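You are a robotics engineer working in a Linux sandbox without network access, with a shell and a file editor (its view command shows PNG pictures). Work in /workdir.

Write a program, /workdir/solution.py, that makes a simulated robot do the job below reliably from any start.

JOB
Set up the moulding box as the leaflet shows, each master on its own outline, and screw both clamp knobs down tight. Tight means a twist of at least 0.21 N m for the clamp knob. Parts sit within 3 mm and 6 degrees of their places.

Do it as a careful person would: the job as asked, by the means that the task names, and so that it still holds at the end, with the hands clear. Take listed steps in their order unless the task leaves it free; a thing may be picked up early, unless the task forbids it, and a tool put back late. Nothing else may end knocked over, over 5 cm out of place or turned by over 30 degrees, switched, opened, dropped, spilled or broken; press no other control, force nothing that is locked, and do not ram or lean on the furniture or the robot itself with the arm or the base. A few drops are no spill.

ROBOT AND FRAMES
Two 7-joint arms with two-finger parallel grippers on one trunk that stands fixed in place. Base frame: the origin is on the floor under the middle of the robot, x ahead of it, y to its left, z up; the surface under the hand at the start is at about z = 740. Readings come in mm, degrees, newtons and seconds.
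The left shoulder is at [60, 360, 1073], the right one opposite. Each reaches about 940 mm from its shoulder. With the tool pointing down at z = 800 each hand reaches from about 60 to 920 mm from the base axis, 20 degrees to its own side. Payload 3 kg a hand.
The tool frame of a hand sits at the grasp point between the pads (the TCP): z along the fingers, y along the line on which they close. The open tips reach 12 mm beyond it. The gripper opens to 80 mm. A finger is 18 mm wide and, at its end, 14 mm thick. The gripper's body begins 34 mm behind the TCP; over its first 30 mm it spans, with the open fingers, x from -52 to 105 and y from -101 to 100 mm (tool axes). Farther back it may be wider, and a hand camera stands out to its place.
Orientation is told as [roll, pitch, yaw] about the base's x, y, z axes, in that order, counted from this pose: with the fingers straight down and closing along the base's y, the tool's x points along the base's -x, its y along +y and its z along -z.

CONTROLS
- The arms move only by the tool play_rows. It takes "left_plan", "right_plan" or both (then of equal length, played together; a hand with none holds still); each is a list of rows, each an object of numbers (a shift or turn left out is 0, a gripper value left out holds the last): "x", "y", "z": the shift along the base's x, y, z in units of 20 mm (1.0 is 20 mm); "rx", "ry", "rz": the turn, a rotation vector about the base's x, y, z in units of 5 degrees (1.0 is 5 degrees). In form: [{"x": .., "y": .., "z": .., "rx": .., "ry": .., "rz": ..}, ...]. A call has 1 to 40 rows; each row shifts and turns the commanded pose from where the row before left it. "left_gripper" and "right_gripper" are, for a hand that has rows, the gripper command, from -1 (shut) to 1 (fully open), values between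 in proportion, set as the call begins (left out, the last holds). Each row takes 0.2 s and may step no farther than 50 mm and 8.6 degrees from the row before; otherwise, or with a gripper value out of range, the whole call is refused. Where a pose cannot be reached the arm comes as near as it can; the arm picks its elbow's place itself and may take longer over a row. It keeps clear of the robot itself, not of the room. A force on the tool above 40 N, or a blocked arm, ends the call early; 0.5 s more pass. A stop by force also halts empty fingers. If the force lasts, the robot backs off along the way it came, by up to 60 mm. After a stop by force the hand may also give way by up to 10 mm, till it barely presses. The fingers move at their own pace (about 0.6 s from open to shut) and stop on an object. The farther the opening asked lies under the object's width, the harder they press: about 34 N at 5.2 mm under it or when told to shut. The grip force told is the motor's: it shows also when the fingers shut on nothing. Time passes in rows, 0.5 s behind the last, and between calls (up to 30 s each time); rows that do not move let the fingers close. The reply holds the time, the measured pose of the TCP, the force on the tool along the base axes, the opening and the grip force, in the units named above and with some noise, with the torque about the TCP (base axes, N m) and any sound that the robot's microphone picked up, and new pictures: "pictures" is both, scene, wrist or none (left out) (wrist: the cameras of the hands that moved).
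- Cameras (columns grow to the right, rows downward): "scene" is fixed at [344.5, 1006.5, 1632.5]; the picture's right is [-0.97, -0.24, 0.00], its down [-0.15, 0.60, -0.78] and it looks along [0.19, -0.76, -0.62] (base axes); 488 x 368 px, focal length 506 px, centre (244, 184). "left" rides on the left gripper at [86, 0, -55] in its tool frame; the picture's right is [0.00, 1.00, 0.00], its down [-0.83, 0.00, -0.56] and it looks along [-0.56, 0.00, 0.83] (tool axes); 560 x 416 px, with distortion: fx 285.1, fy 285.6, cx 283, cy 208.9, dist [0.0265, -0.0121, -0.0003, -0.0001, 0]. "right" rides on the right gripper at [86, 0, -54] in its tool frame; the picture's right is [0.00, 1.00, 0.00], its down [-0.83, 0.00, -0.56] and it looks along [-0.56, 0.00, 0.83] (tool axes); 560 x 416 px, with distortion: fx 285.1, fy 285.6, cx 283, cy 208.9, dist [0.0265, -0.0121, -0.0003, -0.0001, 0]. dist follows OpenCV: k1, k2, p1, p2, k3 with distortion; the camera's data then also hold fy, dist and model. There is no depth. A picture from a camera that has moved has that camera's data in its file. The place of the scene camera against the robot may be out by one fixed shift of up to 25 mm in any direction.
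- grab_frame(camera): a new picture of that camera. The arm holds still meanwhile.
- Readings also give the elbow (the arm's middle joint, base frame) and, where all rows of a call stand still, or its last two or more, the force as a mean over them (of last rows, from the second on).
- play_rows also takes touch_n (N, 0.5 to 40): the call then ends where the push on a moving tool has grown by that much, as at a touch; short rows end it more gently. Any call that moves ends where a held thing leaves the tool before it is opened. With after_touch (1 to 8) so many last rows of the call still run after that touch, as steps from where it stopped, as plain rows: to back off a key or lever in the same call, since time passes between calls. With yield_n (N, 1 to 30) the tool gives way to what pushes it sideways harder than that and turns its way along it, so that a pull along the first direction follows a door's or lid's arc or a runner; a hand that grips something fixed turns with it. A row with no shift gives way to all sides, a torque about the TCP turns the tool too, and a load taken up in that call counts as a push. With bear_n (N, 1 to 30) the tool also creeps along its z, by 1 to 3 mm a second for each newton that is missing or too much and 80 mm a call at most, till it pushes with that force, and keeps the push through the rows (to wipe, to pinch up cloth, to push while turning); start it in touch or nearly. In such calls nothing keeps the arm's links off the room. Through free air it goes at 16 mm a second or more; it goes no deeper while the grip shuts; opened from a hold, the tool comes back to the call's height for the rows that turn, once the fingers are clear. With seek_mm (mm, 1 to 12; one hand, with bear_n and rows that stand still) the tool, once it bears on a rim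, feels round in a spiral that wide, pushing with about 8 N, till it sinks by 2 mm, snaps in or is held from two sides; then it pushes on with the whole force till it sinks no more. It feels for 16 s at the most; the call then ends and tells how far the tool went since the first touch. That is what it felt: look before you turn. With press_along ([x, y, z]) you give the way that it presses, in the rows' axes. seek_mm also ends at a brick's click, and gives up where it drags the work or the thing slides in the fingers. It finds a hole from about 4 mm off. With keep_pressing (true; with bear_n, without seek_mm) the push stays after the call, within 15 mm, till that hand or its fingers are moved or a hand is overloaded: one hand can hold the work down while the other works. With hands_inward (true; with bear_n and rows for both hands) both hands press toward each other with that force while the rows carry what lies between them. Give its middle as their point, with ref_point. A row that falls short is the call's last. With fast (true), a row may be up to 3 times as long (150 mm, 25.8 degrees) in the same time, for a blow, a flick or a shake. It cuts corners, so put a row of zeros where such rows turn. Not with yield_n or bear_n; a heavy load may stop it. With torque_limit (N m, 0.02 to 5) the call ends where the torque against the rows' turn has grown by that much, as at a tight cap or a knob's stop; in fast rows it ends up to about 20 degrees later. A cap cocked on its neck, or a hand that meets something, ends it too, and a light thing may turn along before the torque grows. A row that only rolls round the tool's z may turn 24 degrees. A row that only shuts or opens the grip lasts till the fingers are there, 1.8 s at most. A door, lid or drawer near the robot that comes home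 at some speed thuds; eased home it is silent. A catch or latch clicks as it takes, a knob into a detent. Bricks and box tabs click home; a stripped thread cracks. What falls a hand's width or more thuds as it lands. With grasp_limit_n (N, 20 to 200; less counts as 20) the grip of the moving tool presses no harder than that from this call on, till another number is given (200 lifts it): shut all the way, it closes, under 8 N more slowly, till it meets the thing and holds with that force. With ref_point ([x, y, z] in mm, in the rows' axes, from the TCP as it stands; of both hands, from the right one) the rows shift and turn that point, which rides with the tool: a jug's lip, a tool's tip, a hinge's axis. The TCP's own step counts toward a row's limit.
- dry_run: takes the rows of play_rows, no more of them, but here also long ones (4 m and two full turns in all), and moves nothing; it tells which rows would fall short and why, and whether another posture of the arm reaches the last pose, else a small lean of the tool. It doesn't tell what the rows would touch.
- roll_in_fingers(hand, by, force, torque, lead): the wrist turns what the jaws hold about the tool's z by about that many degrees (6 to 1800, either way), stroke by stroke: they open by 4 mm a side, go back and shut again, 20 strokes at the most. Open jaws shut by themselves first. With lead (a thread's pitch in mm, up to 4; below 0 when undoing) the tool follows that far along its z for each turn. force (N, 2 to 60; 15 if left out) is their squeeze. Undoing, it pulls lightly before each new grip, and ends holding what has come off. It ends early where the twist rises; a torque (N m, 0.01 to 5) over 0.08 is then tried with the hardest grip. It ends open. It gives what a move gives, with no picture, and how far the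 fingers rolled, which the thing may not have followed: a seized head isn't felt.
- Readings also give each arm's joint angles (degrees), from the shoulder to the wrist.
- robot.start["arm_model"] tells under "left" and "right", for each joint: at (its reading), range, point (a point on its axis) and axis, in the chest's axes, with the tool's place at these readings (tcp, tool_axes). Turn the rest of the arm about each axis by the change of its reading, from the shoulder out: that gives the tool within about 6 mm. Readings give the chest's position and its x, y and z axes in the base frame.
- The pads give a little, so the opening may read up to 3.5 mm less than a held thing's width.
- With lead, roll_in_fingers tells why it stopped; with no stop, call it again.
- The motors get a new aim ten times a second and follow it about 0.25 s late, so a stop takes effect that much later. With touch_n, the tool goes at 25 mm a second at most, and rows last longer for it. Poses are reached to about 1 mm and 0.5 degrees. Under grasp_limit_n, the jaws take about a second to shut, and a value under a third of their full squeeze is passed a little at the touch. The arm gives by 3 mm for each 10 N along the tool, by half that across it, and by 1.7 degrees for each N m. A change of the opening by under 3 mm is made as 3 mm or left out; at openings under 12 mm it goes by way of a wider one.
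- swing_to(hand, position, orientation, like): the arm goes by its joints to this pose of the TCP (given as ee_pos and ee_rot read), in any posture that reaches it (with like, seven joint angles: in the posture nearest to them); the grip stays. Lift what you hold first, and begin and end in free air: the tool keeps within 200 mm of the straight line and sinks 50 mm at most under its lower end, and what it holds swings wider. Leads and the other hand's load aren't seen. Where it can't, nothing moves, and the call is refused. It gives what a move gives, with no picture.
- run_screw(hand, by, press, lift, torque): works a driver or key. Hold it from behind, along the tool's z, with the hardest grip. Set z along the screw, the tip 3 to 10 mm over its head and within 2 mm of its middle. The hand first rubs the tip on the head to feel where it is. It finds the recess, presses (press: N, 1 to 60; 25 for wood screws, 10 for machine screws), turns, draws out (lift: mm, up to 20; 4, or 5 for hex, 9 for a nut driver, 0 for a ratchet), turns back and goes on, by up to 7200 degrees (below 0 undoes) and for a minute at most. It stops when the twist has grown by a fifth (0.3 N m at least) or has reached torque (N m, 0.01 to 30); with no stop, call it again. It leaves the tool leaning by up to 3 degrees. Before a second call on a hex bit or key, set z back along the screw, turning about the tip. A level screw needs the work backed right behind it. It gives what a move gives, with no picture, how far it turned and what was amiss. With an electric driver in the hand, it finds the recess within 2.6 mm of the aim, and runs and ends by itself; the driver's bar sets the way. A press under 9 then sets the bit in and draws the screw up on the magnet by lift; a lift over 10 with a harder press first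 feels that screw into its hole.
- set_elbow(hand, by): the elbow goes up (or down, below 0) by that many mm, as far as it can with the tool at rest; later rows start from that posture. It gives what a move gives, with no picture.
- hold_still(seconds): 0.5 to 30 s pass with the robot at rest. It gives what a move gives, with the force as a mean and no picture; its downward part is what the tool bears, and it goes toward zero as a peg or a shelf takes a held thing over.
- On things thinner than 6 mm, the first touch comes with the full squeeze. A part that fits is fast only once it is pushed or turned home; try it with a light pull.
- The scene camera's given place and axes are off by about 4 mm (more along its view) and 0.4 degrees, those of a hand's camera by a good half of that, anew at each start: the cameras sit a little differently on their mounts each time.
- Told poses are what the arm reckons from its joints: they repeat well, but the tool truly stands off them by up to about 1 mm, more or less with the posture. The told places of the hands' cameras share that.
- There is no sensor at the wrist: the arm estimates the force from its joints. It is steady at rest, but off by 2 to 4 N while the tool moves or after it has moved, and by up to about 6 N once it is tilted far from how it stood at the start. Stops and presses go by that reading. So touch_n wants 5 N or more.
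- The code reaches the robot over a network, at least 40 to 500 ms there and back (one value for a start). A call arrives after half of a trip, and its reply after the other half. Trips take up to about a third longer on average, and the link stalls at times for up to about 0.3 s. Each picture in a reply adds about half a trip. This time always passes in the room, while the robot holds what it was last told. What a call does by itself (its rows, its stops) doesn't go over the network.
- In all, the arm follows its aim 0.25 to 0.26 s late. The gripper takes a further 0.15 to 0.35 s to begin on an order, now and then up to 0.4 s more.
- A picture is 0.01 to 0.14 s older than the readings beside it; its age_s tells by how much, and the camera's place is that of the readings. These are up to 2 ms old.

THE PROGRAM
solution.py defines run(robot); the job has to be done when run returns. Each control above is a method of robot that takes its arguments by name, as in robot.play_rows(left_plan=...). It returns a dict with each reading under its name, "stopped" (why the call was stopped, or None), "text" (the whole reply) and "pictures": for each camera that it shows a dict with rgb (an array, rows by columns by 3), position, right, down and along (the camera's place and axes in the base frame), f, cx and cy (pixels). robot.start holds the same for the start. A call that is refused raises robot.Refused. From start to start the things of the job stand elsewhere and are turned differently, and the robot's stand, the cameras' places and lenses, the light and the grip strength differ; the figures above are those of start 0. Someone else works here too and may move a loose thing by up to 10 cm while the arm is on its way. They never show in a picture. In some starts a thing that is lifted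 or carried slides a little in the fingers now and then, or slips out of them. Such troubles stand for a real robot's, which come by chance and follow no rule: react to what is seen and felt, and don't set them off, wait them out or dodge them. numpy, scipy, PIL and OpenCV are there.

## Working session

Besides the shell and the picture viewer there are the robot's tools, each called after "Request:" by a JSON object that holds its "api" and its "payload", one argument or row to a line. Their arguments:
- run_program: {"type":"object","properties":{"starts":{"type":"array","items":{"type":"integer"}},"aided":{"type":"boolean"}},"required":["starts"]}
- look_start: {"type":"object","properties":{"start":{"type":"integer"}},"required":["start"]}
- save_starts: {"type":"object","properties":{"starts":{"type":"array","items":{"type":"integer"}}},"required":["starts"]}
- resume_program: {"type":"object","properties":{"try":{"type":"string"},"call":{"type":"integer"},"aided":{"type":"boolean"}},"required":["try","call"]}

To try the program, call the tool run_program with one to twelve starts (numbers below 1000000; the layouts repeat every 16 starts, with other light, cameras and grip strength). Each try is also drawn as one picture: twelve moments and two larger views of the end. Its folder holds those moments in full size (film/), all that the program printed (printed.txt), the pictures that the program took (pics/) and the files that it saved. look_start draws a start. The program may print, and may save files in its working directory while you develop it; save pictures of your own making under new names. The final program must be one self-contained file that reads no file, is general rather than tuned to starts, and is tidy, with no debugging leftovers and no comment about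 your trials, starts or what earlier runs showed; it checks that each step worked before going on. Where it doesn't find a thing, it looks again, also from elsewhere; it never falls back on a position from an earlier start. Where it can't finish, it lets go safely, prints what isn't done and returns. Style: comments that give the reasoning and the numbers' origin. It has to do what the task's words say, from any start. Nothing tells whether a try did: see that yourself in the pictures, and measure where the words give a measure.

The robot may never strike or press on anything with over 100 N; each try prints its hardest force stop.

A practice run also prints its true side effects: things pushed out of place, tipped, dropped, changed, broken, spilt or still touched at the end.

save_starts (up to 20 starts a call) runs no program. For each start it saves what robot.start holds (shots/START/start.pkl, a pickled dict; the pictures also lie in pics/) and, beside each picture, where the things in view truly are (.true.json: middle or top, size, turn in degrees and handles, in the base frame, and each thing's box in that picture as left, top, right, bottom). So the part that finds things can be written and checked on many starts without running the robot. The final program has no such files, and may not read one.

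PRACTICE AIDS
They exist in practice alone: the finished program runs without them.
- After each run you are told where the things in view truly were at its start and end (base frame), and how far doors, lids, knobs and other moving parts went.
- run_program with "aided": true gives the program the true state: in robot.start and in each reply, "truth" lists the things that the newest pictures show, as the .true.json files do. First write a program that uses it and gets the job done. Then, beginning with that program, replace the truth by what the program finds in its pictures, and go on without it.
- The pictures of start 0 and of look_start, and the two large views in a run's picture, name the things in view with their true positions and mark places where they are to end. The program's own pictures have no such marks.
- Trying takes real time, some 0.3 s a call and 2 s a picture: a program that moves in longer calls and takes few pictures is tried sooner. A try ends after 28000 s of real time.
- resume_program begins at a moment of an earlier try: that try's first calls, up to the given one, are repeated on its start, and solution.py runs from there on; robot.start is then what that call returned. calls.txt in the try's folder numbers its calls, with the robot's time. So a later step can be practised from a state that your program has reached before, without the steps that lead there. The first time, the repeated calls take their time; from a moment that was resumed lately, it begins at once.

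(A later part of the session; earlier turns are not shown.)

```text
truly, at the end (base frame, mm): moulding board middle [732.0, 42.0, 782.0], turned 88.0 degrees; frog master middle [729.0, -11.0, 768.0], turned 88.0 degrees; heart master middle [735.0, 41.0, 768.0], turned 88.0 degrees; butterfly master middle [735.0, 96.0, 768.0], turned 88.0 degrees; long wall middle [771.0, 41.0, 776.0], turned -92.0 degrees; end wall middle [729.0, -45.0, 776.0], turned 178.0 degrees; clamp strap middle [735.0, 158.0, 803.0], turned 88.0 degrees; long wall middle [693.0, 44.0, 776.0], turned 88.0 degrees; end wall middle [735.0, 130.0, 776.0], turned -2.0 degrees; clamp strap middle [728.0, -73.0, 803.0], turned -92.0 degrees; clamp knob middle [736.0, 160.0, 816.0], turned 67.0 degrees; clamp knob middle [728.0, -76.0, 816.0], turned -48.0 degrees; chubby brush middle [508.0, -640.0, 746.0], turned -87.0 degrees; chubby brush middle [556.0, -640.0, 746.0], turned -92.0 degrees; paint pack middle [588.0, 780.0, 748.0], turned -85.0 degrees; case lid middle [698.0, -610.0, 770.0], turned -90.0 degrees
ked for
      [pic 97 #416 t=1239]
      [pic 98 #419 t=1244]
      [pic 99 #421 t=1247]
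   placed clamp knob [-0.16 -0.03 -0.15] [ 0.3  0.4 43.8] [  0.89   0.87 615.64]
   placed clamp knob [-0.17  0.17 -0.1 ] [ 0.1  0.2 39.5] [  0.88   0.83 699.49]
   placed clamp strap [ 0.28  0.2  -0.06] [-0.4  0.6  0.5] [  0.94   0.94 543.83]
   placed clamp strap [-0.23 -0.11 -0.35] [0.6 0.  0.3] [  0.94   0.94 554.14]
   placed end wall [-0.32  0.68  0.01] [-0.   0.3  0.1] [  0.9    0.89 615.23]
   placed end wall [-0.08 -0.74 -0.21] [-0.2 -0.  -0.1] [  0.86   0.84 592.87]
   placed long wall [ 0.16  0.03 -0.18] [-0.1 -0.  -0.2] [   0.95    0.94 1057.06]
   placed long wall [-0.28  0.39  0.28] [-0.  -0.1 -0.3] [  0.97   0.97 815.85]
   placed butterfly master [ 0.12 -0.54  0.4 ] [0.2 0.3 0.1] [  0.78   0.77 623.78]
   placed heart master [ 0.5  -0.35  0.73] [-0.1  0.2  0.2] [  0.88   0.83 609.08]
   placed frog master [0.2  0.71 0.31] [-0.2  0.   0.2] [  0.85   0.84 578.59]



                                                                                                                                                                                                                                                                                                                                                                                                                                                                                                                                                                                                                                                                                                                                                                                                                                                                                                                                                                                                                                                                                                                                                                                                                                                                                                                                                                                                                                                                                                                                                            real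 1683 cpu 121

start 214: the program ran to its end; ended at 1175 s after 401 calls; force stops 0; side effects: none; picture: runs/014_start214/film.png
truly, at the start (base frame, mm): moulding board middle [688.0, 110.0, 782.0], turned -86.0 degrees; frog master middle [515.0, -279.0, 749.0], turned 169.0 degrees; heart master middle [468.0, -100.0, 749.0], turned 78.0 degrees; butterfly master middle [650.0, -123.0, 749.0], turned -66.0 degrees; long wall middle [645.0, 428.0, 762.0], turned -79.0 degrees; end wall middle [469.0, 357.0, 762.0], turned -73.0 degrees; clamp strap middle [561.0, -143.0, 745.0], turned 17.0 degrees; long wall middle [744.0, 450.0, 762.0], turned -89.0 degrees; end wall middle [587.0, 359.0, 762.0], turned -104.0 degrees; clamp strap middle [529.0, 41.0, 745.0], turned 144.0 degrees; clamp knob middle [726.0, -192.0, 748.0], turned 56.0 degrees; clamp knob middle [630.0, -251.0, 748.0], turned 168.0 degrees; leaflet middle [893.0, 132.0, 873.0], turned -88.0 degrees
truly, at the end (base frame, mm): moulding board middle [687.0, 107.0, 782.0], turned -86.0 degrees; frog master middle [685.0, 161.0, 768.0], turned -86.0 degrees; heart master middle [684.0, 107.0, 768.0], turned -87.0 degrees; butterfly master middle [689.0, 53.0, 768.0], turned -87.0 degrees; long wall middle [648.0, 105.0, 776.0], turned -87.0 degrees; end wall middle [692.0, 19.0, 776.0], turned 4.0 degrees; clamp strap middle [694.0, -9.0, 803.0], turned -86.0 degrees; long wall middle [726.0, 109.0, 776.0], turned -87.0 degrees; end wall middle [682.0, 195.0, 776.0], turned 4.0 degrees; clamp strap middle [680.0, 222.0, 803.0], turned 94.0 degrees; clamp knob middle [694.0, -11.0, 816.0], turned 18.0 degrees; clamp knob middle [679.0, 224.0, 816.0], turned -108.0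 degrees; chubby brush middle [458.0, -590.0, 746.0], turned -87.0 degrees; chubby brush middle [506.0, -590.0, 746.0], turned -92.0 degrees; case lid middle [648.0, -560.0, 770.0], turned -90.0 degrees; paint pack middle [538.0, 830.0, 748.0], turned -85.0 degrees
 asked for
      [pic 93 #393 t=1157]
      [pic 94 #396 t=1162]
      [pic 95 #398 t=1165]
   placed clamp knob [-0.3  -0.05  0.1 ] [ 0.4  0.4 39.1] [  0.89   0.86 730.01]
   placed clamp knob [-0.06 -0.87 -0.52] [-0.   0.5 44.6] [  0.9    0.85 632.97]
   placed clamp strap [ 0.01 -0.39 -0.13] [ 0.5 -0.3  0.4] [  0.94   0.94 580.09]
   placed clamp strap [-0.17 -1.18  0.01] [0.4 0.  0.4] [  0.92   0.92 545.09]
   placed end wall [ 0.51 -0.38 -0.04] [-0.5  0.1 -0. ] [  0.85   0.82 583.32]
   placed end wall [ 0.04  0.55 -0.24] [0.2 0.  0.1] [  0.9    0.89 635.66]
   placed long wall [-0.32  0.56  0.13] [ 0.2  0.  -0. ] [  0.95   0.9  837.59]
   placed long wall [0.03 0.45 0.4 ] [ 0.1  0.1 -0.2] [   0.96    0.96 1139.69]
   placed butterfly master [-0.09  0.26  0.36] [0.2 0.2 0.3] [  0.86   0.85 611.86]
   placed heart master [-0.33  0.19  0.94] [-0.2  0.3 -0.1] [  0.85   0.81 606.58]
   placed frog master [ 0.38  0.49 -0.19] [ 0.4 -0.5 -0.3] [  0.85   0.85 546.5 ]



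                                                                                                                                                                                                                                                                                                                                                                                                                                                                                                                                                                                                                                                                                                                                                                                                                                                                                                                                                                                                                                                                                                                                                                                                                                                                                                                                                                                                                                                                                                                                                            real 1587 cpu 130

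start 215: the program ran to its end; ended at 836 s after 359 calls; force stops 0; side effects: none; picture: runs/014_start215/film.png
truly, at the start (base frame, mm): moulding board middle [659.0, 49.0, 782.0], turned -93.0 degrees; frog master middle [511.0, -187.0, 749.0], turned 48.0 degrees; heart master middle [595.0, -202.0, 749.0], turned 104.0 degrees; butterfly master middle [717.0, -340.0, 749.0], turned 36.0 degrees; long wall middle [696.0, 365.0, 762.0], turned -95.0 degrees; clamp strap middle [563.0, 440.0, 745.0], turned 30.0 degrees; long wall middle [792.0, 318.0, 762.0], turned -85.0 degrees; end wall middle [631.0, 322.0, 762.0], turned -95.0 degrees; clamp strap middle [723.0, -245.0, 745.0], turned 44.0 degrees; clamp knob middle [518.0, -328.0, 748.0], turned 94.0 degrees; clamp knob middle [778.0, -27.0, 748.0], turned 177.0 degrees
truly, at the end (base frame, mm): moulding board middle [659.0, 48.0, 782.0], turned -93.0 degrees; frog master middle [663.0, 101.0, 768.0], turned -94.0 degrees; heart master middle [656.0, 49.0, 768.0], turned -94.0 degrees; butterfly master middle [680.0, -432.0, 749.0], turned -73.0 degrees; long wall middle [696.0, 365.0, 762.0], turned -95.0 degrees; end wall middle [519.0, 210.0, 762.0], turned -81.0 degrees; clamp strap middle [563.0, 440.0, 745.0], turned 30.0 degrees; long wall middle [792.0, 318.0, 762.0], turned -85.0 degrees; end wall middle [631.0, 322.0, 762.0], turned -95.0 degrees; clamp strap middle [723.0, -245.0, 745.0], turned 44.0 degrees; clamp knob middle [518.0, -328.0, 748.0], turned 94.0 degrees; clamp knob middle [778.0, -27.0, 748.0], turned 177.0 degrees; chubby brush middle [508.0, -690.0, 746.0], turned -87.0 degrees; chubby brush middle [556.0, -690.0, 746.0], turned -92.0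 degrees; paint pack middle [588.0, 730.0, 748.0], turned -85.0 degrees; case lid middle [700.0, -663.0, 770.0], turned -90.0 degrees
  0.78 359.76]
Trouble: the fingers met something at the butterfly master.
      [pic 94 #342 t=802]
      [pic 95 #345 t=807]
      [pic 96 #347 t=810]
  guess butterfly master [ 682. -433.  750.] tilt 178 [  0.85   0.82 556.59]
      [pic 97 #351 t=819]
      [pic 98 #354 t=824]
      [pic 99 #356 t=828]
     [ 681.6 -432.8  750.1] tilt 179 [  0.93   0.88 807.47] 0.44
     [ 682.1 -432.7  748. ] tilt 180 [  0.74   0.7  806.73] 0.7
     [ 682.1 -432.7  748. ] tilt 180 [  0.74   0.7  807.47] 0.7
  examined butterfly master [ 682.1 -432.7  748. ] tilt 180 -74 [  0.74   0.7  807.47] support 0.0
Not done: one butterfly master is not in place.
Not done: one long wall is not in place.
Not done: one long wall is not in place.
Not done: one end wall is not in place.
Not done: one end wall is not in place.
Not done: one clamp strap is not in place.
Not done: one clamp strap is not in place.
Not done: one clamp knob is not in place.
Not done: one clamp knob is not in place.



                                                                                                                                                                                                                                                                                                                                                                                                                                                                                                                                                                                                                                                                                                                                                                                                                                                                                                                                                                                                                                                                                                                                                                                                                                                                                                                                   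                                                                                                                                                                                                                         real 910 cpu 188

start 217: the program ran to its end; ended at 845 s after 284 calls; force stops 0; side effects: none; picture: runs/014_start217/film.png
truly, at the start (base frame, mm): moulding board middle [671.0, 199.0, 782.0], turned 86.0 degrees; frog master middle [547.0, -42.0, 749.0], turned -155.0 degrees; heart master middle [796.0, 150.0, 749.0], turned -99.0 degrees; butterfly master middle [842.0, -38.0, 749.0], turned 92.0 degrees; long wall middle [677.0, 493.0, 762.0], turned -82.0 degrees; end wall middle [546.0, 501.0, 762.0], turned -115.0 degrees; clamp strap middle [513.0, 599.0, 745.0], turned -144.0 degrees; long wall middle [796.0, 415.0, 762.0], turned -89.0 degrees; end wall middle [610.0, 522.0, 762.0], turned -103.0 degrees; clamp strap middle [525.0, 372.0, 745.0], turned -165.0 degrees; clamp knob middle [533.0, -217.0, 748.0], turned 100.0 degrees; clamp knob middle [656.0, -95.0, 748.0], turned -81.0 degrees
truly, at the end (base frame, mm): moulding board middle [666.0, 199.0, 782.0], turned 86.0 degrees; frog master middle [661.0, 146.0, 768.0], turned 85.0 degrees; heart master middle [669.0, 199.0, 768.0], turned 86.0 degrees; butterfly master middle [672.0, 253.0, 768.0], turned 84.0 degrees; long wall middle [705.0, 196.0, 776.0], turned -94.0 degrees; end wall middle [660.0, 111.0, 776.0], turned 176.0 degrees; clamp strap middle [675.0, 314.0, 803.0], turned 86.0 degrees; long wall middle [628.0, 202.0, 776.0], turned -94.0 degrees; end wall middle [673.0, 286.0, 776.0], turned 176.0 degrees; clamp strap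 middle [658.0, 84.0, 803.0], turned -94.0 degrees; clamp knob middle [657.0, 81.0, 816.0], turned 175.0 degrees; clamp knob middle [675.0, 317.0, 816.0], turned -112.0 degrees; chubby brush middle [508.0, -540.0, 746.0], turned -87.0 degrees; chubby brush middle [556.0, -540.0, 746.0], turned -92.0 degrees; case lid middle [698.0, -510.0, 770.0], turned -90.0 degrees
truly, parts that move: pink kit box right side turns from 90 (shut) to 0 (open) degrees: 0 at the start, 0 to 0 on the way, 0 at the end
 torque asked for
      [pic 58 #276 t=830]
      [pic 59 #279 t=833]
      [pic 60 #281 t=836]
   placed clamp knob [-0.32  0.27  0.26] [ 0.1 -0.4 29.4] [  0.93   0.88 643.8 ]
   placed clamp knob [-0.38  0.21 -0.01] [ 0.2 -0.3 40.4] [  0.88   0.82 668.69]
   placed clamp strap [-0.21  0.89  0.16] [-0.1  0.6  0.5] [  0.91   0.9  572.28]
   placed clamp strap [-0.08 -0.19 -0.21] [0.7 0.3 0. ] [  0.94   0.94 609.76]
   placed end wall [-0.2   0.17  0.45] [-0.4  0.1  0. ] [  0.92   0.9  601.54]
   placed end wall [ 0.1  -0.49  0.08] [ 0.5  0.  -0.2] [  0.89   0.86 636.09]
   placed long wall [0.37 0.08 0.08] [-0.3  0.2 -0. ] [  0.96   0.93 986.07]
   placed long wall [-0.    0.26  0.73] [0.4 0.1 0. ] [  0.97   0.96 868.99]
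   placed butterfly master [-0.15  0.58  0.69] [ 0.1  0.2 -1.3] [  0.82   0.81 568.02]
   placed heart master [0.06 0.79 1.15] [-0.2 -0.1  0.3] [  0.86   0.82 569.92]
   placed frog master [-0.19  0.71  0.72] [-0.3 -0.  -1.1] [  0.85   0.85 516.33]



                                                                                                                                                                                                                                                                                                                                                                                                                                                                                                                                                                                                                                                                                                                                                                                                                                                                                                                                                                                                                                                                                                                                                                                                                                                                                                                                                                                                                                                                                                                                                            real 1374 cpu 87

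start 218: the program ran to its end; ended at 1006 s after 336 calls; force stops 0; side effects: none; picture: runs/014_start218/film.png
truly, at the start (base frame, mm): moulding board middle [792.0, -112.0, 782.0], turned 93.0 degrees; frog master middle [658.0, -323.0, 749.0], turned 10.0 degrees; heart master middle [534.0, -429.0, 749.0], turned -20.0 degrees; butterfly master middle [923.0, -336.0, 749.0], turned 144.0 degrees; long wall middle [709.0, 291.0, 762.0], turned -89.0 degrees; end wall middle [542.0, 181.0, 762.0], turned -93.0 degrees; clamp strap middle [562.0, -167.0, 745.0], turned 20.0 degrees; long wall middle [756.0, 235.0, 762.0], turned -94.0 degrees; end wall middle [634.0, 245.0, 762.0], turned -110.0 degrees; clamp strap middle [628.0, 1.0, 745.0], turned -177.0 degrees; clamp knob middle [633.0, -409.0, 748.0], turned -107.0 degrees; clamp knob middle [676.0, -241.0, 748.0], turned -175.0 degrees; chubby brush middle [606.0, -740.0, 746.0], turned -92.0 degrees
truly, at the end (base frame, mm): moulding board middle [789.0, -112.0, 782.0], turned 93.0 degrees; frog master middle [791.0, -166.0, 768.0], turned 93.0 degrees; heart master middle [792.0, -112.0, 768.0], turned 93.0 degrees; butterfly master middle [787.0, -58.0, 768.0], turned 93.0 degrees; long wall middle [750.0, -114.0, 776.0], turned -87.0 degrees; end wall middle [794.0, -200.0, 776.0], turned -177.0 degrees; clamp strap middle [795.0, -227.0, 803.0], turned -87.0 degrees; long wall middle [828.0, -110.0, 776.0], turned -87.0 degrees; end wall middle [785.0, -24.0, 776.0], turned 3.0 degrees; clamp strap middle [783.0, 4.0, 803.0], turned 93.0 degrees; clamp knob middle [796.0, -230.0, 816.0], turned -45.0 degrees; clamp knob middle [783.0, 6.0, 816.0], turned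 -164.0 degrees; chubby brush middle [558.0, -740.0, 746.0], turned -87.0 degrees; chubby brush middle [606.0, -740.0, 746.0], turned -92.0 degrees
truly, parts that move: pink kit box right front ear turns from 90 (shut) to 0 (open) degrees: -0 at the start, -0 to -0 on the way, -0 at the end
ked for
      [pic 69 #328 t=988]
      [pic 70 #330 t=992]
      [pic 71 #333 t=996]
   placed clamp knob [-0.14 -0.09  0.13] [ 0.   0.9 40.5] [  0.9    0.8  675.65]
   placed clamp knob [-0.36  0.18  0.24] [  0.7   0.3 -16.4] [  0.94   0.9  619.84]
   placed clamp strap [-0.08  0.37 -0.01] [-0.1  0.1  0.2] [  0.95   0.95 543.34]
   placed clamp strap [-0.03 -0.08  0.27] [-0.1 -0.  -0.1] [  0.92   0.92 546.89]
   placed end wall [0.13 0.24 0.06] [-0.1  0.   0.2] [  0.91   0.91 616.19]
   placed end wall [ 0.08 -0.7   0.37] [-0.6 -0.2 -0.1] [  0.89   0.88 634.27]
   placed long wall [ 0.37 -0.23  0.28] [-0.5 -0.   0. ] [  0.96   0.94 974.86]
   placed long wall [-0.14 -0.4   0.39] [0.3 0.  0. ] [  0.96   0.95 838.29]
   placed butterfly master [-0.5  -0.44  0.65] [-0.   0.1 -0.3] [  0.84   0.83 594.91]
   placed heart master [-0.27  0.1   0.98] [-0.   0.5 -0.9] [  0.85   0.8  604.48]
   placed frog master [-0.33 -0.29  0.25] [-0.3 -0.   1.1] [  0.89   0.89 527.62]



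                                                                                                                                                                                                                                                                                                                                                                                                                                                                                                                                                                                                                                                                                                                                                                                                                                                                                                                                                                                                                                                                                                                                                                                                                                                                                                                                                                                                                                                                                                                                                            real 1518 cpu 110

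start 219: the program ran to its end; ended at 842 s after 287 calls; force stops 0; side effects: none; picture: runs/014_start219/film.png
truly, at the start (base frame, mm): moulding board middle [764.0, 177.0, 782.0], turned -90.0 degrees; frog master middle [754.0, -150.0, 749.0], turned 81.0 degrees; heart master middle [638.0, 222.0, 749.0], turned 82.0 degrees; butterfly master middle [687.0, -205.0, 749.0], turned -47.0 degrees; long wall middle [750.0, 487.0, 762.0], turned -101.0 degrees; end wall middle [616.0, 462.0, 762.0], turned -88.0 degrees; clamp strap middle [643.0, 357.0, 745.0], turned 92.0 degrees; long wall middle [844.0, 519.0, 762.0], turned -71.0 degrees; end wall middle [557.0, 462.0, 762.0], turned -78.0 degrees; clamp strap middle [745.0, -41.0, 745.0], turned 103.0 degrees; clamp knob middle [617.0, -155.0, 748.0], turned -176.0 degrees; clamp knob middle [812.0, -85.0, 748.0], turned 123.0 degrees; chubby brush middle [558.0, -540.0, 746.0], turned -87.0 degrees
truly, at the end (base frame, mm): moulding board middle [763.0, 177.0, 782.0], turned -90.0 degrees; frog master middle [764.0, 231.0, 768.0], turned -91.0 degrees; heart master middle [761.0, 178.0, 768.0], turned -89.0 degrees; butterfly master middle [761.0, 123.0, 768.0], turned -92.0 degrees; long wall middle [724.0, 177.0, 776.0], turned -90.0 degrees; end wall middle [764.0, 89.0, 776.0], turned 0.0 degrees; clamp strap middle [763.0, 62.0, 803.0], turned -90.0 degrees; long wall middle [802.0, 178.0, 776.0], turned -90.0 degrees; end wall middle [763.0, 266.0, 776.0], turned 0.0 degrees; clamp strap middle [763.0, 293.0, 803.0], turned 90.0 degrees; clamp knob middle [763.0, 295.0, 816.0], turned -168.0 degrees; clamp knob middle [763.0, 59.0, 816.0], turned 74.0 degrees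; chubby brush middle [558.0, -540.0, 746.0], turned -87.0 degrees; chubby brush middle [606.0, -540.0, 746.0], turned -92.0 degrees
rque asked for
      [pic 60 #281 t=828]
      [pic 61 #283 t=831]
      [pic 62 #285 t=834]
   placed clamp knob [-0.09  0.03  0.04] [ 0.2  0.4 40.1] [  0.85   0.79 694.39]
   placed clamp knob [ 0.23 -0.3   0.36] [-0.  -0.6 43.6] [  0.89   0.86 679.49]
   placed clamp strap [ 0.17 -0.5   0.23] [ 0.5 -0.7  0.5] [  0.94   0.94 580.24]
   placed clamp strap [-0.21  0.37  0.38] [-0.5  0.  -0.3] [  0.91   0.91 564.65]
   placed end wall [ 0.26  0.06 -0.33] [-0.5 -0.1 -0.1] [  0.84   0.83 605.58]
   placed end wall [0.59 0.02 0.11] [-0.5 -0.3  0.2] [  0.92   0.92 632.49]
   placed long wall [-0.16  0.07  0.78] [0.  0.1 0. ] [  0.96   0.95 856.16]
   placed long wall [0.   0.51 0.71] [-0.4  0.   0. ] [   0.96    0.95 1046.55]
   placed butterfly master [-0.36  0.4   0.75] [-0.1  0.1 -1.4] [  0.9    0.88 580.04]
   placed heart master [0.4  0.37 1.  ] [ 0.4 -0.1  1.5] [  0.92   0.88 592.15]
   placed frog master [-0.4  -0.05 -0.23] [ 0.1 -0.3 -1.4] [  0.85   0.83 508.35]



                                                                                                                                                                                                                                                                                                                                                                                                                                                                                                                                                                                                                                                                                                                                                                                                                                                                                                                                                                                                                                                                                                                                                                                                                                                                                                                                    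                                                                                                                                                                                                                        real 1287 cpu 91

start 220: the program ran to its end; ended at 855 s after 280 calls; force stops 0; side effects: none; picture: runs/014_start220/film.png
truly, at the start (base frame, mm): moulding board middle [664.0, 85.0, 782.0], turned -102.0 degrees; frog master middle [522.0, -239.0, 749.0], turned 57.0 degrees; heart master middle [505.0, 19.0, 749.0], turned 29.0 degrees; butterfly master middle [479.0, 175.0, 749.0], turned -157.0 degrees; long wall middle [626.0, 372.0, 762.0], turned -112.0 degrees; end wall middle [447.0, 388.0, 762.0], turned -98.0 degrees; clamp strap middle [475.0, 257.0, 745.0], turned 160.0 degrees; long wall middle [773.0, 386.0, 762.0], turned -116.0 degrees; end wall middle [525.0, 402.0, 762.0], turned -120.0 degrees; clamp strap middle [448.0, -134.0, 745.0], turned -103.0 degrees; clamp knob middle [818.0, -148.0, 748.0], turned 154.0 degrees; clamp knob middle [658.0, -204.0, 748.0], turned 104.0 degrees
truly, at the end (base frame, mm): moulding board middle [658.0, 90.0, 782.0], turned -99.0 degrees; frog master middle [668.0, 142.0, 768.0], turned -100.0 degrees; heart master middle [655.0, 91.0, 768.0], turned -99.0 degrees; butterfly master middle [647.0, 36.0, 768.0], turned -100.0 degrees; long wall middle [619.0, 96.0, 776.0], turned -99.0 degrees; end wall middle [672.0, 177.0, 776.0], turned -9.0 degrees; clamp strap middle [677.0, 204.0, 803.0], turned 81.0 degrees; long wall middle [696.0, 84.0, 776.0], turned -99.0 degrees; end wall middle [644.0, 3.0, 776.0], turned -9.0 degrees; clamp strap middle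 [639.0, -24.0, 803.0], turned -100.0 degrees; clamp knob middle [677.0, 206.0, 816.0], turned 179.0 degrees; clamp knob middle [639.0, -27.0, 816.0], turned 120.0 degrees; chubby brush middle [458.0, -590.0, 746.0], turned -87.0 degrees; chubby brush middle [506.0, -590.0, 746.0], turned -92.0 degrees; case lid middle [648.0, -560.0, 770.0], turned -90.0 degrees; paint pack middle [538.0, 830.0, 748.0], turned -85.0 degrees
 torque asked for
      [pic 58 #272 t=840]
      [pic 59 #275 t=844]
      [pic 60 #277 t=847]
   placed clamp knob [-0.15  0.14  0.05] [-0.  -0.1 37.3] [  0.87   0.83 685.64]
   placed clamp knob [-0.35 -0.    0.06] [-0.4 -0.1 39.5] [  0.89   0.86 680.16]
   placed clamp strap [ 0.34 -0.62  0.21] [ 0.1 -0.1  0.8] [  0.93   0.93 526.02]
   placed clamp strap [ 0.38  0.33 -0.12] [0.3 0.8 0.1] [  0.9    0.9  573.25]
   placed end wall [-0.2  -0.24  0.05] [-0.3 -0.  -0. ] [  0.81   0.8  641.09]
   placed end wall [0.14 0.71 0.34] [ 0.1  0.  -0.1] [  0.89   0.87 626.52]
   placed long wall [-0.44  0.54  1.1 ] [0.3 0.  0.1] [  0.93   0.9  867.45]
   placed long wall [-0.2   0.59  0.7 ] [-0.3  0.1 -0. ] [  0.96   0.95 991.75]
   placed butterfly master [-0.61 -0.21  0.89] [ 0.3  0.2 -0.9] [  0.83   0.8  587.61]
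   placed heart master [0.23 0.27 1.56] [-0.   0.1  0.2] [  0.85   0.8  603.49]
   placed frog master [-0.32 -0.47  0.6 ] [-0.4  0.1 -0.8] [  0.84   0.83 519.89]



                                                                                                                                                                                                                                                                                                                                                                                                                                                                                                                                                                                                                                                                                                                                                                                                                                                                                                                                                                                                                                                                                                                                                                                                                                                                                                                                                                                                                                                                                                                                                            real 1357 cpu 88
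```

```bash
cd /workdir; wc -l src/*; cat build.sh; cat dev/p.sh
```

```text
  166 src/a_geometry.py
  154 src/b_kit.py
  495 src/c_vision.py
  188 src/d_arm.py
  339 src/e_planning.py
  312 src/f_scene.py
  319 src/g_job.py
    2 src/z_main.py
 1975 total
#!/bin/sh
cd /workdir; python3 - "$@" <<'P'
import glob,sys
files=sorted(glob.glob('src/[a-x]_*.py'))+(sys.argv[1:] or glob.glob('src/z_*.py'))
s='\n\n\n'.join(open(f).read().strip('\n') for f in files)+'\n'
if not sys.argv[1:]: s=''.join(l for l in s.splitlines(True) if not l.rstrip().endswith('# DEBUG'))
open('solution.py','w').write(s)
P
#!/bin/sh
# compact print of a run: p.sh 012_start6 [from] [to]
python3 - "$@" <<'P'
import sys,re
t=open('/workdir/runs/%s/printed.txt'%sys.argv[1]).read()
out=[];pic=''
for l in t.splitlines():
    m=re.match(r'\s*\[pic (\d+) #(\d+) t=(\d+)',l)
    if m: pic='p%s#%s'%(m[1],m[2]); continue
    if not l.strip(): continue
    l=re.sub(r'(\d\.\d\d)\d+',r'\1',l); l=re.sub(r'\s+',' ',l); l=l.replace('[ ','[').replace(' ]',']').replace('; the commanded pose is now the measured one','')
    out.append((pic+' ' if pic else ' ')+l.strip()); pic=''
a=int(sys.argv[2]) if len(sys.argv)>2 else 0; b=int(sys.argv[3]) if len(sys.argv)>3 else 10**6
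print('\n'.join(out[a:b]))
P
```

```bash
cd /workdir; cat src/a_geometry* src/b_kit*
```

```text
"""Set up the moulding box.

Lengths are in mm, angles in degrees, poses are 4 x 4 matrices.
"""
import copy
import itertools
from collections import namedtuple

import cv2
import numpy as np
from scipy.ndimage import gaussian_filter, maximum_filter
from scipy.spatial.transform import Rotation


class Trouble(Exception):
    """A step did not go as it should: look again and try again."""


class NotFound(Trouble):
    """A search or a plan came to nothing, which is seldom better the next time."""


# ---------------------------------------------------------------- geometry

TABLE = 740.0  # height of the table top, as the task gives it


def shift(x=0.0, y=0.0, z=0.0):
    pose = np.eye(4)
    pose[:3, 3] = x, y, z
    return pose


def spin(vector):
    """The turn by a rotation vector in degrees."""
    pose = np.eye(4)
    pose[:3, :3] = cv2.Rodrigues(np.radians(np.asarray(vector, float)))[0]
    return pose


def turn(x=0.0, y=0.0, z=0.0):
    """The turn about the fixed x, y and z axes, in that order."""
    return spin((0, 0, z)) @ spin((0, y, 0)) @ spin((x, 0, 0))


def nudge(six):
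    """A small motion from three shifts and a rotation vector."""
    return shift(*six[:3]) @ spin(six[3:])


def turn_between(a, b):
    """The rotation vector, in base axes, that takes pose a to pose b."""
    return np.degrees(Rotation.from_matrix(b[:3, :3] @ a[:3, :3].T).as_rotvec())


def invert(pose):
    return np.linalg.inv(pose)


def moved(pose, points):
    return np.asarray(points, float) @ pose[:3, :3].T + pose[:3, 3]


def upended(up):
    """The least turn after which this direction of a thing points up."""
    pose = np.eye(4)
    pose[:3, :3] = Rotation.align_vectors([(0, 0, 1)], [up])[0].as_matrix()
    return pose


def about(point, motion):
    """The motion, with its turn taken about this point."""
    return shift(*point) @ motion @ shift(*-np.asarray(point))


def apart(a, b):
    """The distance and the angle between two poses."""
    return length(a[:3, 3] - b[:3, 3]), length(turn_between(a, b))


def tilt(pose):
    return np.degrees(np.arccos(np.clip(pose[2, 2], -1, 1)))


def heading(pose):
    return np.degrees(np.arctan2(pose[1, 0], pose[0, 0]))


def wrap(angle, period=360.0):
    return (angle + period / 2) % period - period / 2


def length(vector):
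    return float(np.linalg.norm(vector))


def unit(vector):
    return vector / (length(vector) + 1e-9)


def ramp(value, low, high):
    """0 at low, 1 at high, linear in between."""
    return np.clip((value - low) / (high - low), 0, 1)


def rectangle(x0, x1, y0, y1):
    return np.array([[x0, y0], [x1, y0], [x1, y1], [x0, y1]], float)


def circle(radius, x=0.0, lobes=0.0, corners=16):
    """A round outline about (x, 0), with six lobes of the given height."""
    angle = np.linspace(0, 2 * np.pi, corners, endpoint=False)
    radius = radius + lobes * np.cos(6 * angle)
    return np.c_[x + radius * np.cos(angle), radius * np.sin(angle)]


def inset(outline, by):
    """The anticlockwise outline drawn inward by so much."""
    side = np.roll(outline, -1, 0) - outline
    side /= np.linalg.norm(side, axis=1)[:, None]
    after = side[:, ::-1] * (-1, 1)
    before = np.roll(after, 1, 0)
    return outline + by * (after + before) / (1 + (after * before).sum(1))[:, None]


def loft(outline, *levels, pose=np.eye(4)):
    """A solid as a stack of rings: the outline at each (height, inset)."""
    rings = [np.c_[inset(outline, by), np.full(len(outline), z)] for z, by in levels]
    return moved(pose, rings)


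def prism(outline, bottom, top):
    return loft(outline, (bottom, 0), (top, 0))


def along_lines(starts, ends, spacing):
    """Evenly spread points on line segments, and the step vector at each."""
    points, steps = [], []
    for start, end in zip(starts, ends):
        count = max(1, round(length(end - start) / spacing))
        step = (end - start) / count
        points.append(start + np.outer(np.arange(count) + 0.5, step))
        steps.append(np.tile(step, (count, 1)))
    return np.vstack(points), np.vstack(steps)


def edge_points(solids, spacing):
    """Points and steps along all edges of some solids."""
    starts, ends = [], []
    for rings in solids:
        starts += [rings.reshape(-1, 3), rings[:-1].reshape(-1, 3)]
        ends += [np.roll(rings, -1, 1).reshape(-1, 3), rings[1:].reshape(-1, 3)]
    return along_lines(np.vstack(starts), np.vstack(ends), spacing)


def skin_points(rings, spacing=6.0):
    """Points all over a solid, too close together for a finger to pass between."""
    points = [edge_points([rings], spacing / 2)[0]]
    for ring in (rings[0], rings[-1]):
        middle = ring.mean(0)
        axes = np.linalg.svd(ring - middle)[2][:2]
        flat = ((ring - middle) @ axes.T).astype(np.float32)
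        grid = itertools.product(*map(np.arange, flat.min(0), flat.max(0), (spacing,) * 2))
        points += [middle + np.array(spot) @ axes for spot in grid
                   if cv2.pointPolygonTest(flat, tuple(map(float, spot)), False) > 0]
    return np.vstack(points)
# ---------------------------------------------------------------- the kit
# All sizes were measured in rectified close-up pictures of the kit. Each
# shape stands upright in its own frame, with the origin under its middle.


def traced(text):
    return np.array([pair.split(",") for pair in text.split()], float)


# The outlines painted on the board, each about its key. A master is 0.2 mm
# smaller all round than its outline.
OUTLINES = {
    "frog": traced("""
        22.2,0.1 21.2,3.0 15.2,8.5 12.3,14.4 10.4,16.5 8.5,17.3 6.0,17.6 3.2,16.5 0.3,14.7
        -2.2,14.6 -6.4,16.8 -9.1,17.0 -11.3,16.3 -12.8,14.9 -13.6,13.3 -14.7,8.6 -16.2,6.7
        -19.8,3.8 -21.0,2.5 -22.2,-0.3 -22.3,-3.7 -20.6,-7.7 -18.6,-10.0 -16.1,-12.0
        -13.0,-13.5 -8.3,-14.9 -3.0,-15.5 0.3,-15.5 6.3,-14.9 12.4,-13.2 17.6,-10.6
        19.9,-8.5 21.7,-5.7 22.4,-2.8"""),
    "heart": traced("""
        17.3,14.4 12.7,15.3 8.5,15.0 5.0,13.7 1.5,11.0 -0.3,10.6 -5.3,13.6 -7.8,14.2
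        -11.2,14.5 -14.8,13.8 -16.9,12.9 -19.3,11.2 -20.7,9.9 -22.4,6.3 -22.8,3.5
        -21.8,-0.7 -19.0,-4.9 -13.2,-10.6 -1.4,-20.2 0.1,-20.8 1.9,-20.2 14.0,-9.8
        17.5,-6.0 20.1,-2.2 22.0,3.5 21.7,8.8 20.0,11.9"""),
    "butterfly": traced("""
        -20.5,11.3 -21.6,8.9 -21.8,6.9 -20.4,2.9 -18.0,-0.1 -12.0,-3.0 -11.8,-4.3
        -15.4,-6.9 -16.7,-9.4 -16.8,-12.4 -15.5,-14.7 -13.0,-16.4 -10.5,-16.9 -7.9,-16.2
        -5.7,-15.0 -3.1,-12.6 -0.9,-11.7 2.2,-11.9 6.9,-14.4 10.1,-15.3 12.6,-14.9
        14.4,-13.9 16.2,-11.5 16.4,-9.0 15.4,-6.9 12.0,-5.0 12.0,-3.8 16.8,-2.2 19.0,-0.4
        21.6,3.1 22.7,6.8 22.2,9.0 21.0,11.0 19.3,12.4 16.8,13.3 13.8,13.2 8.1,11.5
        4.4,12.8 1.8,9.8 0.1,9.1 -1.9,9.5 -4.1,12.9 -8.0,11.8 -12.2,13.5 -14.8,14.1
        -17.8,13.5"""),
}
KEY_X = {"frog": -54.0, "heart": 0.0, "butterfly": 54.0}
BOARD_TOP, GROOVE_FLOOR = 19.0, 14.0
LONG_GROOVE_Y, END_GROOVE_X, GROOVE_HALF = 39.0, 88.5, 5.8
WALL_HEIGHT = 44.0
STUD_X, STUD_TOP = 118.0, 84.0
HEEL_X, HEEL_TOP = 140.0, 58.0  # the post under a strap's heel, level with the walls
STRAP_HOLE_X, STRAP_HEIGHT = 2.0, 10.0  # its hole for the stud; its nose points to -x
KNOB_TIGHT = HEEL_TOP + STRAP_HEIGHT  # the height of a knob that is screwed down,
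KNOB_LOOSE = KNOB_TIGHT + 7.5  # and of one that rests on the start of the thread


class Shape:
    """The model of one kind of thing.

    symmetry: the turn about z after which it is the same again.
    marks: (rings, the colour within or None) for outlines on its top.
    underside: points within and around a mark that only its underside has.
    """

    def __init__(self, name, colour, solids, symmetry=360, marks=(), underside=(), spacing=0.8):
        self.name, self.colour, self.solids = name, colour, solids
        self.symmetry, self.underside = symmetry, underside
        self.twins = [turn(z=yaw) for yaw in range(0, 360, symmetry)]
        self.corners = np.vstack([rings.reshape(-1, 3) for rings in solids])
        self.bounds = np.stack([self.corners.min(0), self.corners.max(0)], 1)
        self.middle = self.bounds.mean(1)
        self.radius = np.linalg.norm(self.corners - self.middle, axis=1).max()
        self.edges = edge_points(solids, spacing)
        self.skin = np.vstack([skin_points(rings) for rings in solids])
        self.boxes = np.array([np.c_[rings.min((0, 1)), rings.max((0, 1))] for rings in solids])
        self.marks = [(*along_lines(np.vstack(rings), np.vstack(
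            [np.roll(ring, -1, 0) for ring in rings]), spacing), within) for rings, within in marks]


def master(name, *levels):
    """A master, with the dark 17 x 9 pocket for its key underneath."""
    pocket = [(x, y, 0) for x in (-6, -3, 0, 3, 6) for y in (-2.5, 0, 2.5)]
    rim = [(x, y, 0) for x in (-8, -4, 0, 4, 8) for y in (-7, 7)]
    return Shape(name + " master", "ochre", [loft(inset(OUTLINES[name], 0.2), *levels)],
                 underside=(np.array(pocket), np.array(rim)))


def wall(name, colour, half, notch_x, notch_up):
    """A wall 10 thick with two half-lap notches, 11.6 wide, eased at the mouth."""
    profile = [(-half, 0), (half, 0), (half, WALL_HEIGHT)]
    for x in (notch_x, -notch_x):
        profile += [(x + 7.3, WALL_HEIGHT), (x + 5.8, WALL_HEIGHT - 2), (x + 5.8, 21.5),
                    (x - 5.8, 21.5), (x - 5.8, WALL_HEIGHT - 2), (x - 7.3, WALL_HEIGHT)]
    profile = np.array(profile + [(-half, WALL_HEIGHT)], float)
    stand = turn(x=90) if notch_up else shift(z=WALL_HEIGHT) @ turn(x=-90)
    solid = loft(profile, (-5, 0.7), (-4.3, 0), (4.3, 0), (5, 0.7), pose=stand)
    return Shape(name, colour, [solid], 180)


def knob():
    """A black grip with six lobes on a brass hub."""
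    grip = loft(circle(15, lobes=1, corners=48), (5, 0.7), (5.7, 0), (16, 0), (17, 1))
    hub, rim = prism(circle(6.5), 0, 5)[0], prism(circle(12), 0, 5)[1]
    return Shape("clamp knob", "black", [grip, prism(circle(9), 0, 5)], 60, underside=(hub, rim))


def board():
    """The plate with its rounded corners, its white outlines and the rims of its grooves."""
    def mirrored(quarter):
        return np.vstack([quarter, quarter[::-1] * (-1, 1), -quarter, quarter[::-1] * (1, -1)])

    def on_top(outline):
        return prism(outline, 0, BOARD_TOP)[1]

    plate = mirrored(circle(6, corners=16)[:5] + (154, 64))
    x0, x1 = END_GROOVE_X - GROOVE_HALF, END_GROOVE_X + GROOVE_HALF
    y0, y1 = LONG_GROOVE_Y - GROOVE_HALF, LONG_GROOVE_Y + GROOVE_HALF
    rims = [rectangle(-x0, x0, -y0, y0), mirrored(np.array(
        [(x1, y0), (106, y0), (106, y1), (x1, y1), (x1, 56), (x0, 56), (x0, y1)]))]
    paint = [OUTLINES[name] + (x, 0) for name, x in KEY_X.items()]
    return Shape("board", "slate", [loft(plate, (0, 0), (BOARD_TOP - 1, 0), (BOARD_TOP, 1))],
                 marks=[(list(map(on_top, paint)), "paint"), (list(map(on_top, rims)), None)],
                 spacing=1.5)


FROG = master("frog", (0, 0), (15, 0), (16.5, 1))
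HEART = master("heart", (0, 0), (16.5, 0), (17.5, 0.8))
BUTTERFLY = master("butterfly", (0, 0), (14, 0), (16, 1.4))
MASTERS = (FROG, HEART, BUTTERFLY)
LONG_WALL = wall("long wall", "white", 105, END_GROOVE_X, True)
END_WALL = wall("end wall", "blue", 55, LONG_GROOVE_Y, False)
WALLS = (LONG_WALL, END_WALL)
STRAP = Shape("clamp strap", "red", [loft(
    traced("34,-13 34,13 -18,13 -34,8 -34,-8 -18,-13"),
    (0, 0.6), (0.6, 0), (STRAP_HEIGHT - 0.6, 0), (STRAP_HEIGHT, 0.6))])
KNOB = knob()
BOARD = board()
POSTS = Shape("posts", None, [
    prism(circle(radius, side * x), BOARD_TOP, top) for side in (-1, 1)
    for radius, x, top in ((4, STUD_X, STUD_TOP), (8, HEEL_X, HEEL_TOP),
                           (3, HEEL_X, HEEL_TOP + 9))], spacing=4)
# An A3 sheet that leans back by 27 degrees; the origin is on its lower edge.
LEAFLET = Shape("leaflet", "paper", [loft(
    rectangle(-210, 210, 0, 297), (-2, 0), (0, 0), pose=turn(x=63))], spacing=3)


class Thing:
    """A shape at a pose."""

    def __init__(self, shape, pose):
        self.shape, self.pose = shape, pose

    @property
    def middle(self):
        return moved(self.pose, self.shape.middle)

    @property
    def corners(self):
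        return moved(self.pose, self.shape.corners)

    @property
    def solids(self):
        return [moved(self.pose, rings) for rings in self.shape.solids]

    def carried(self, pose):
        """The same thing, given that its own pose is told in this frame."""
        return Thing(self.shape, pose @ self.pose)
```

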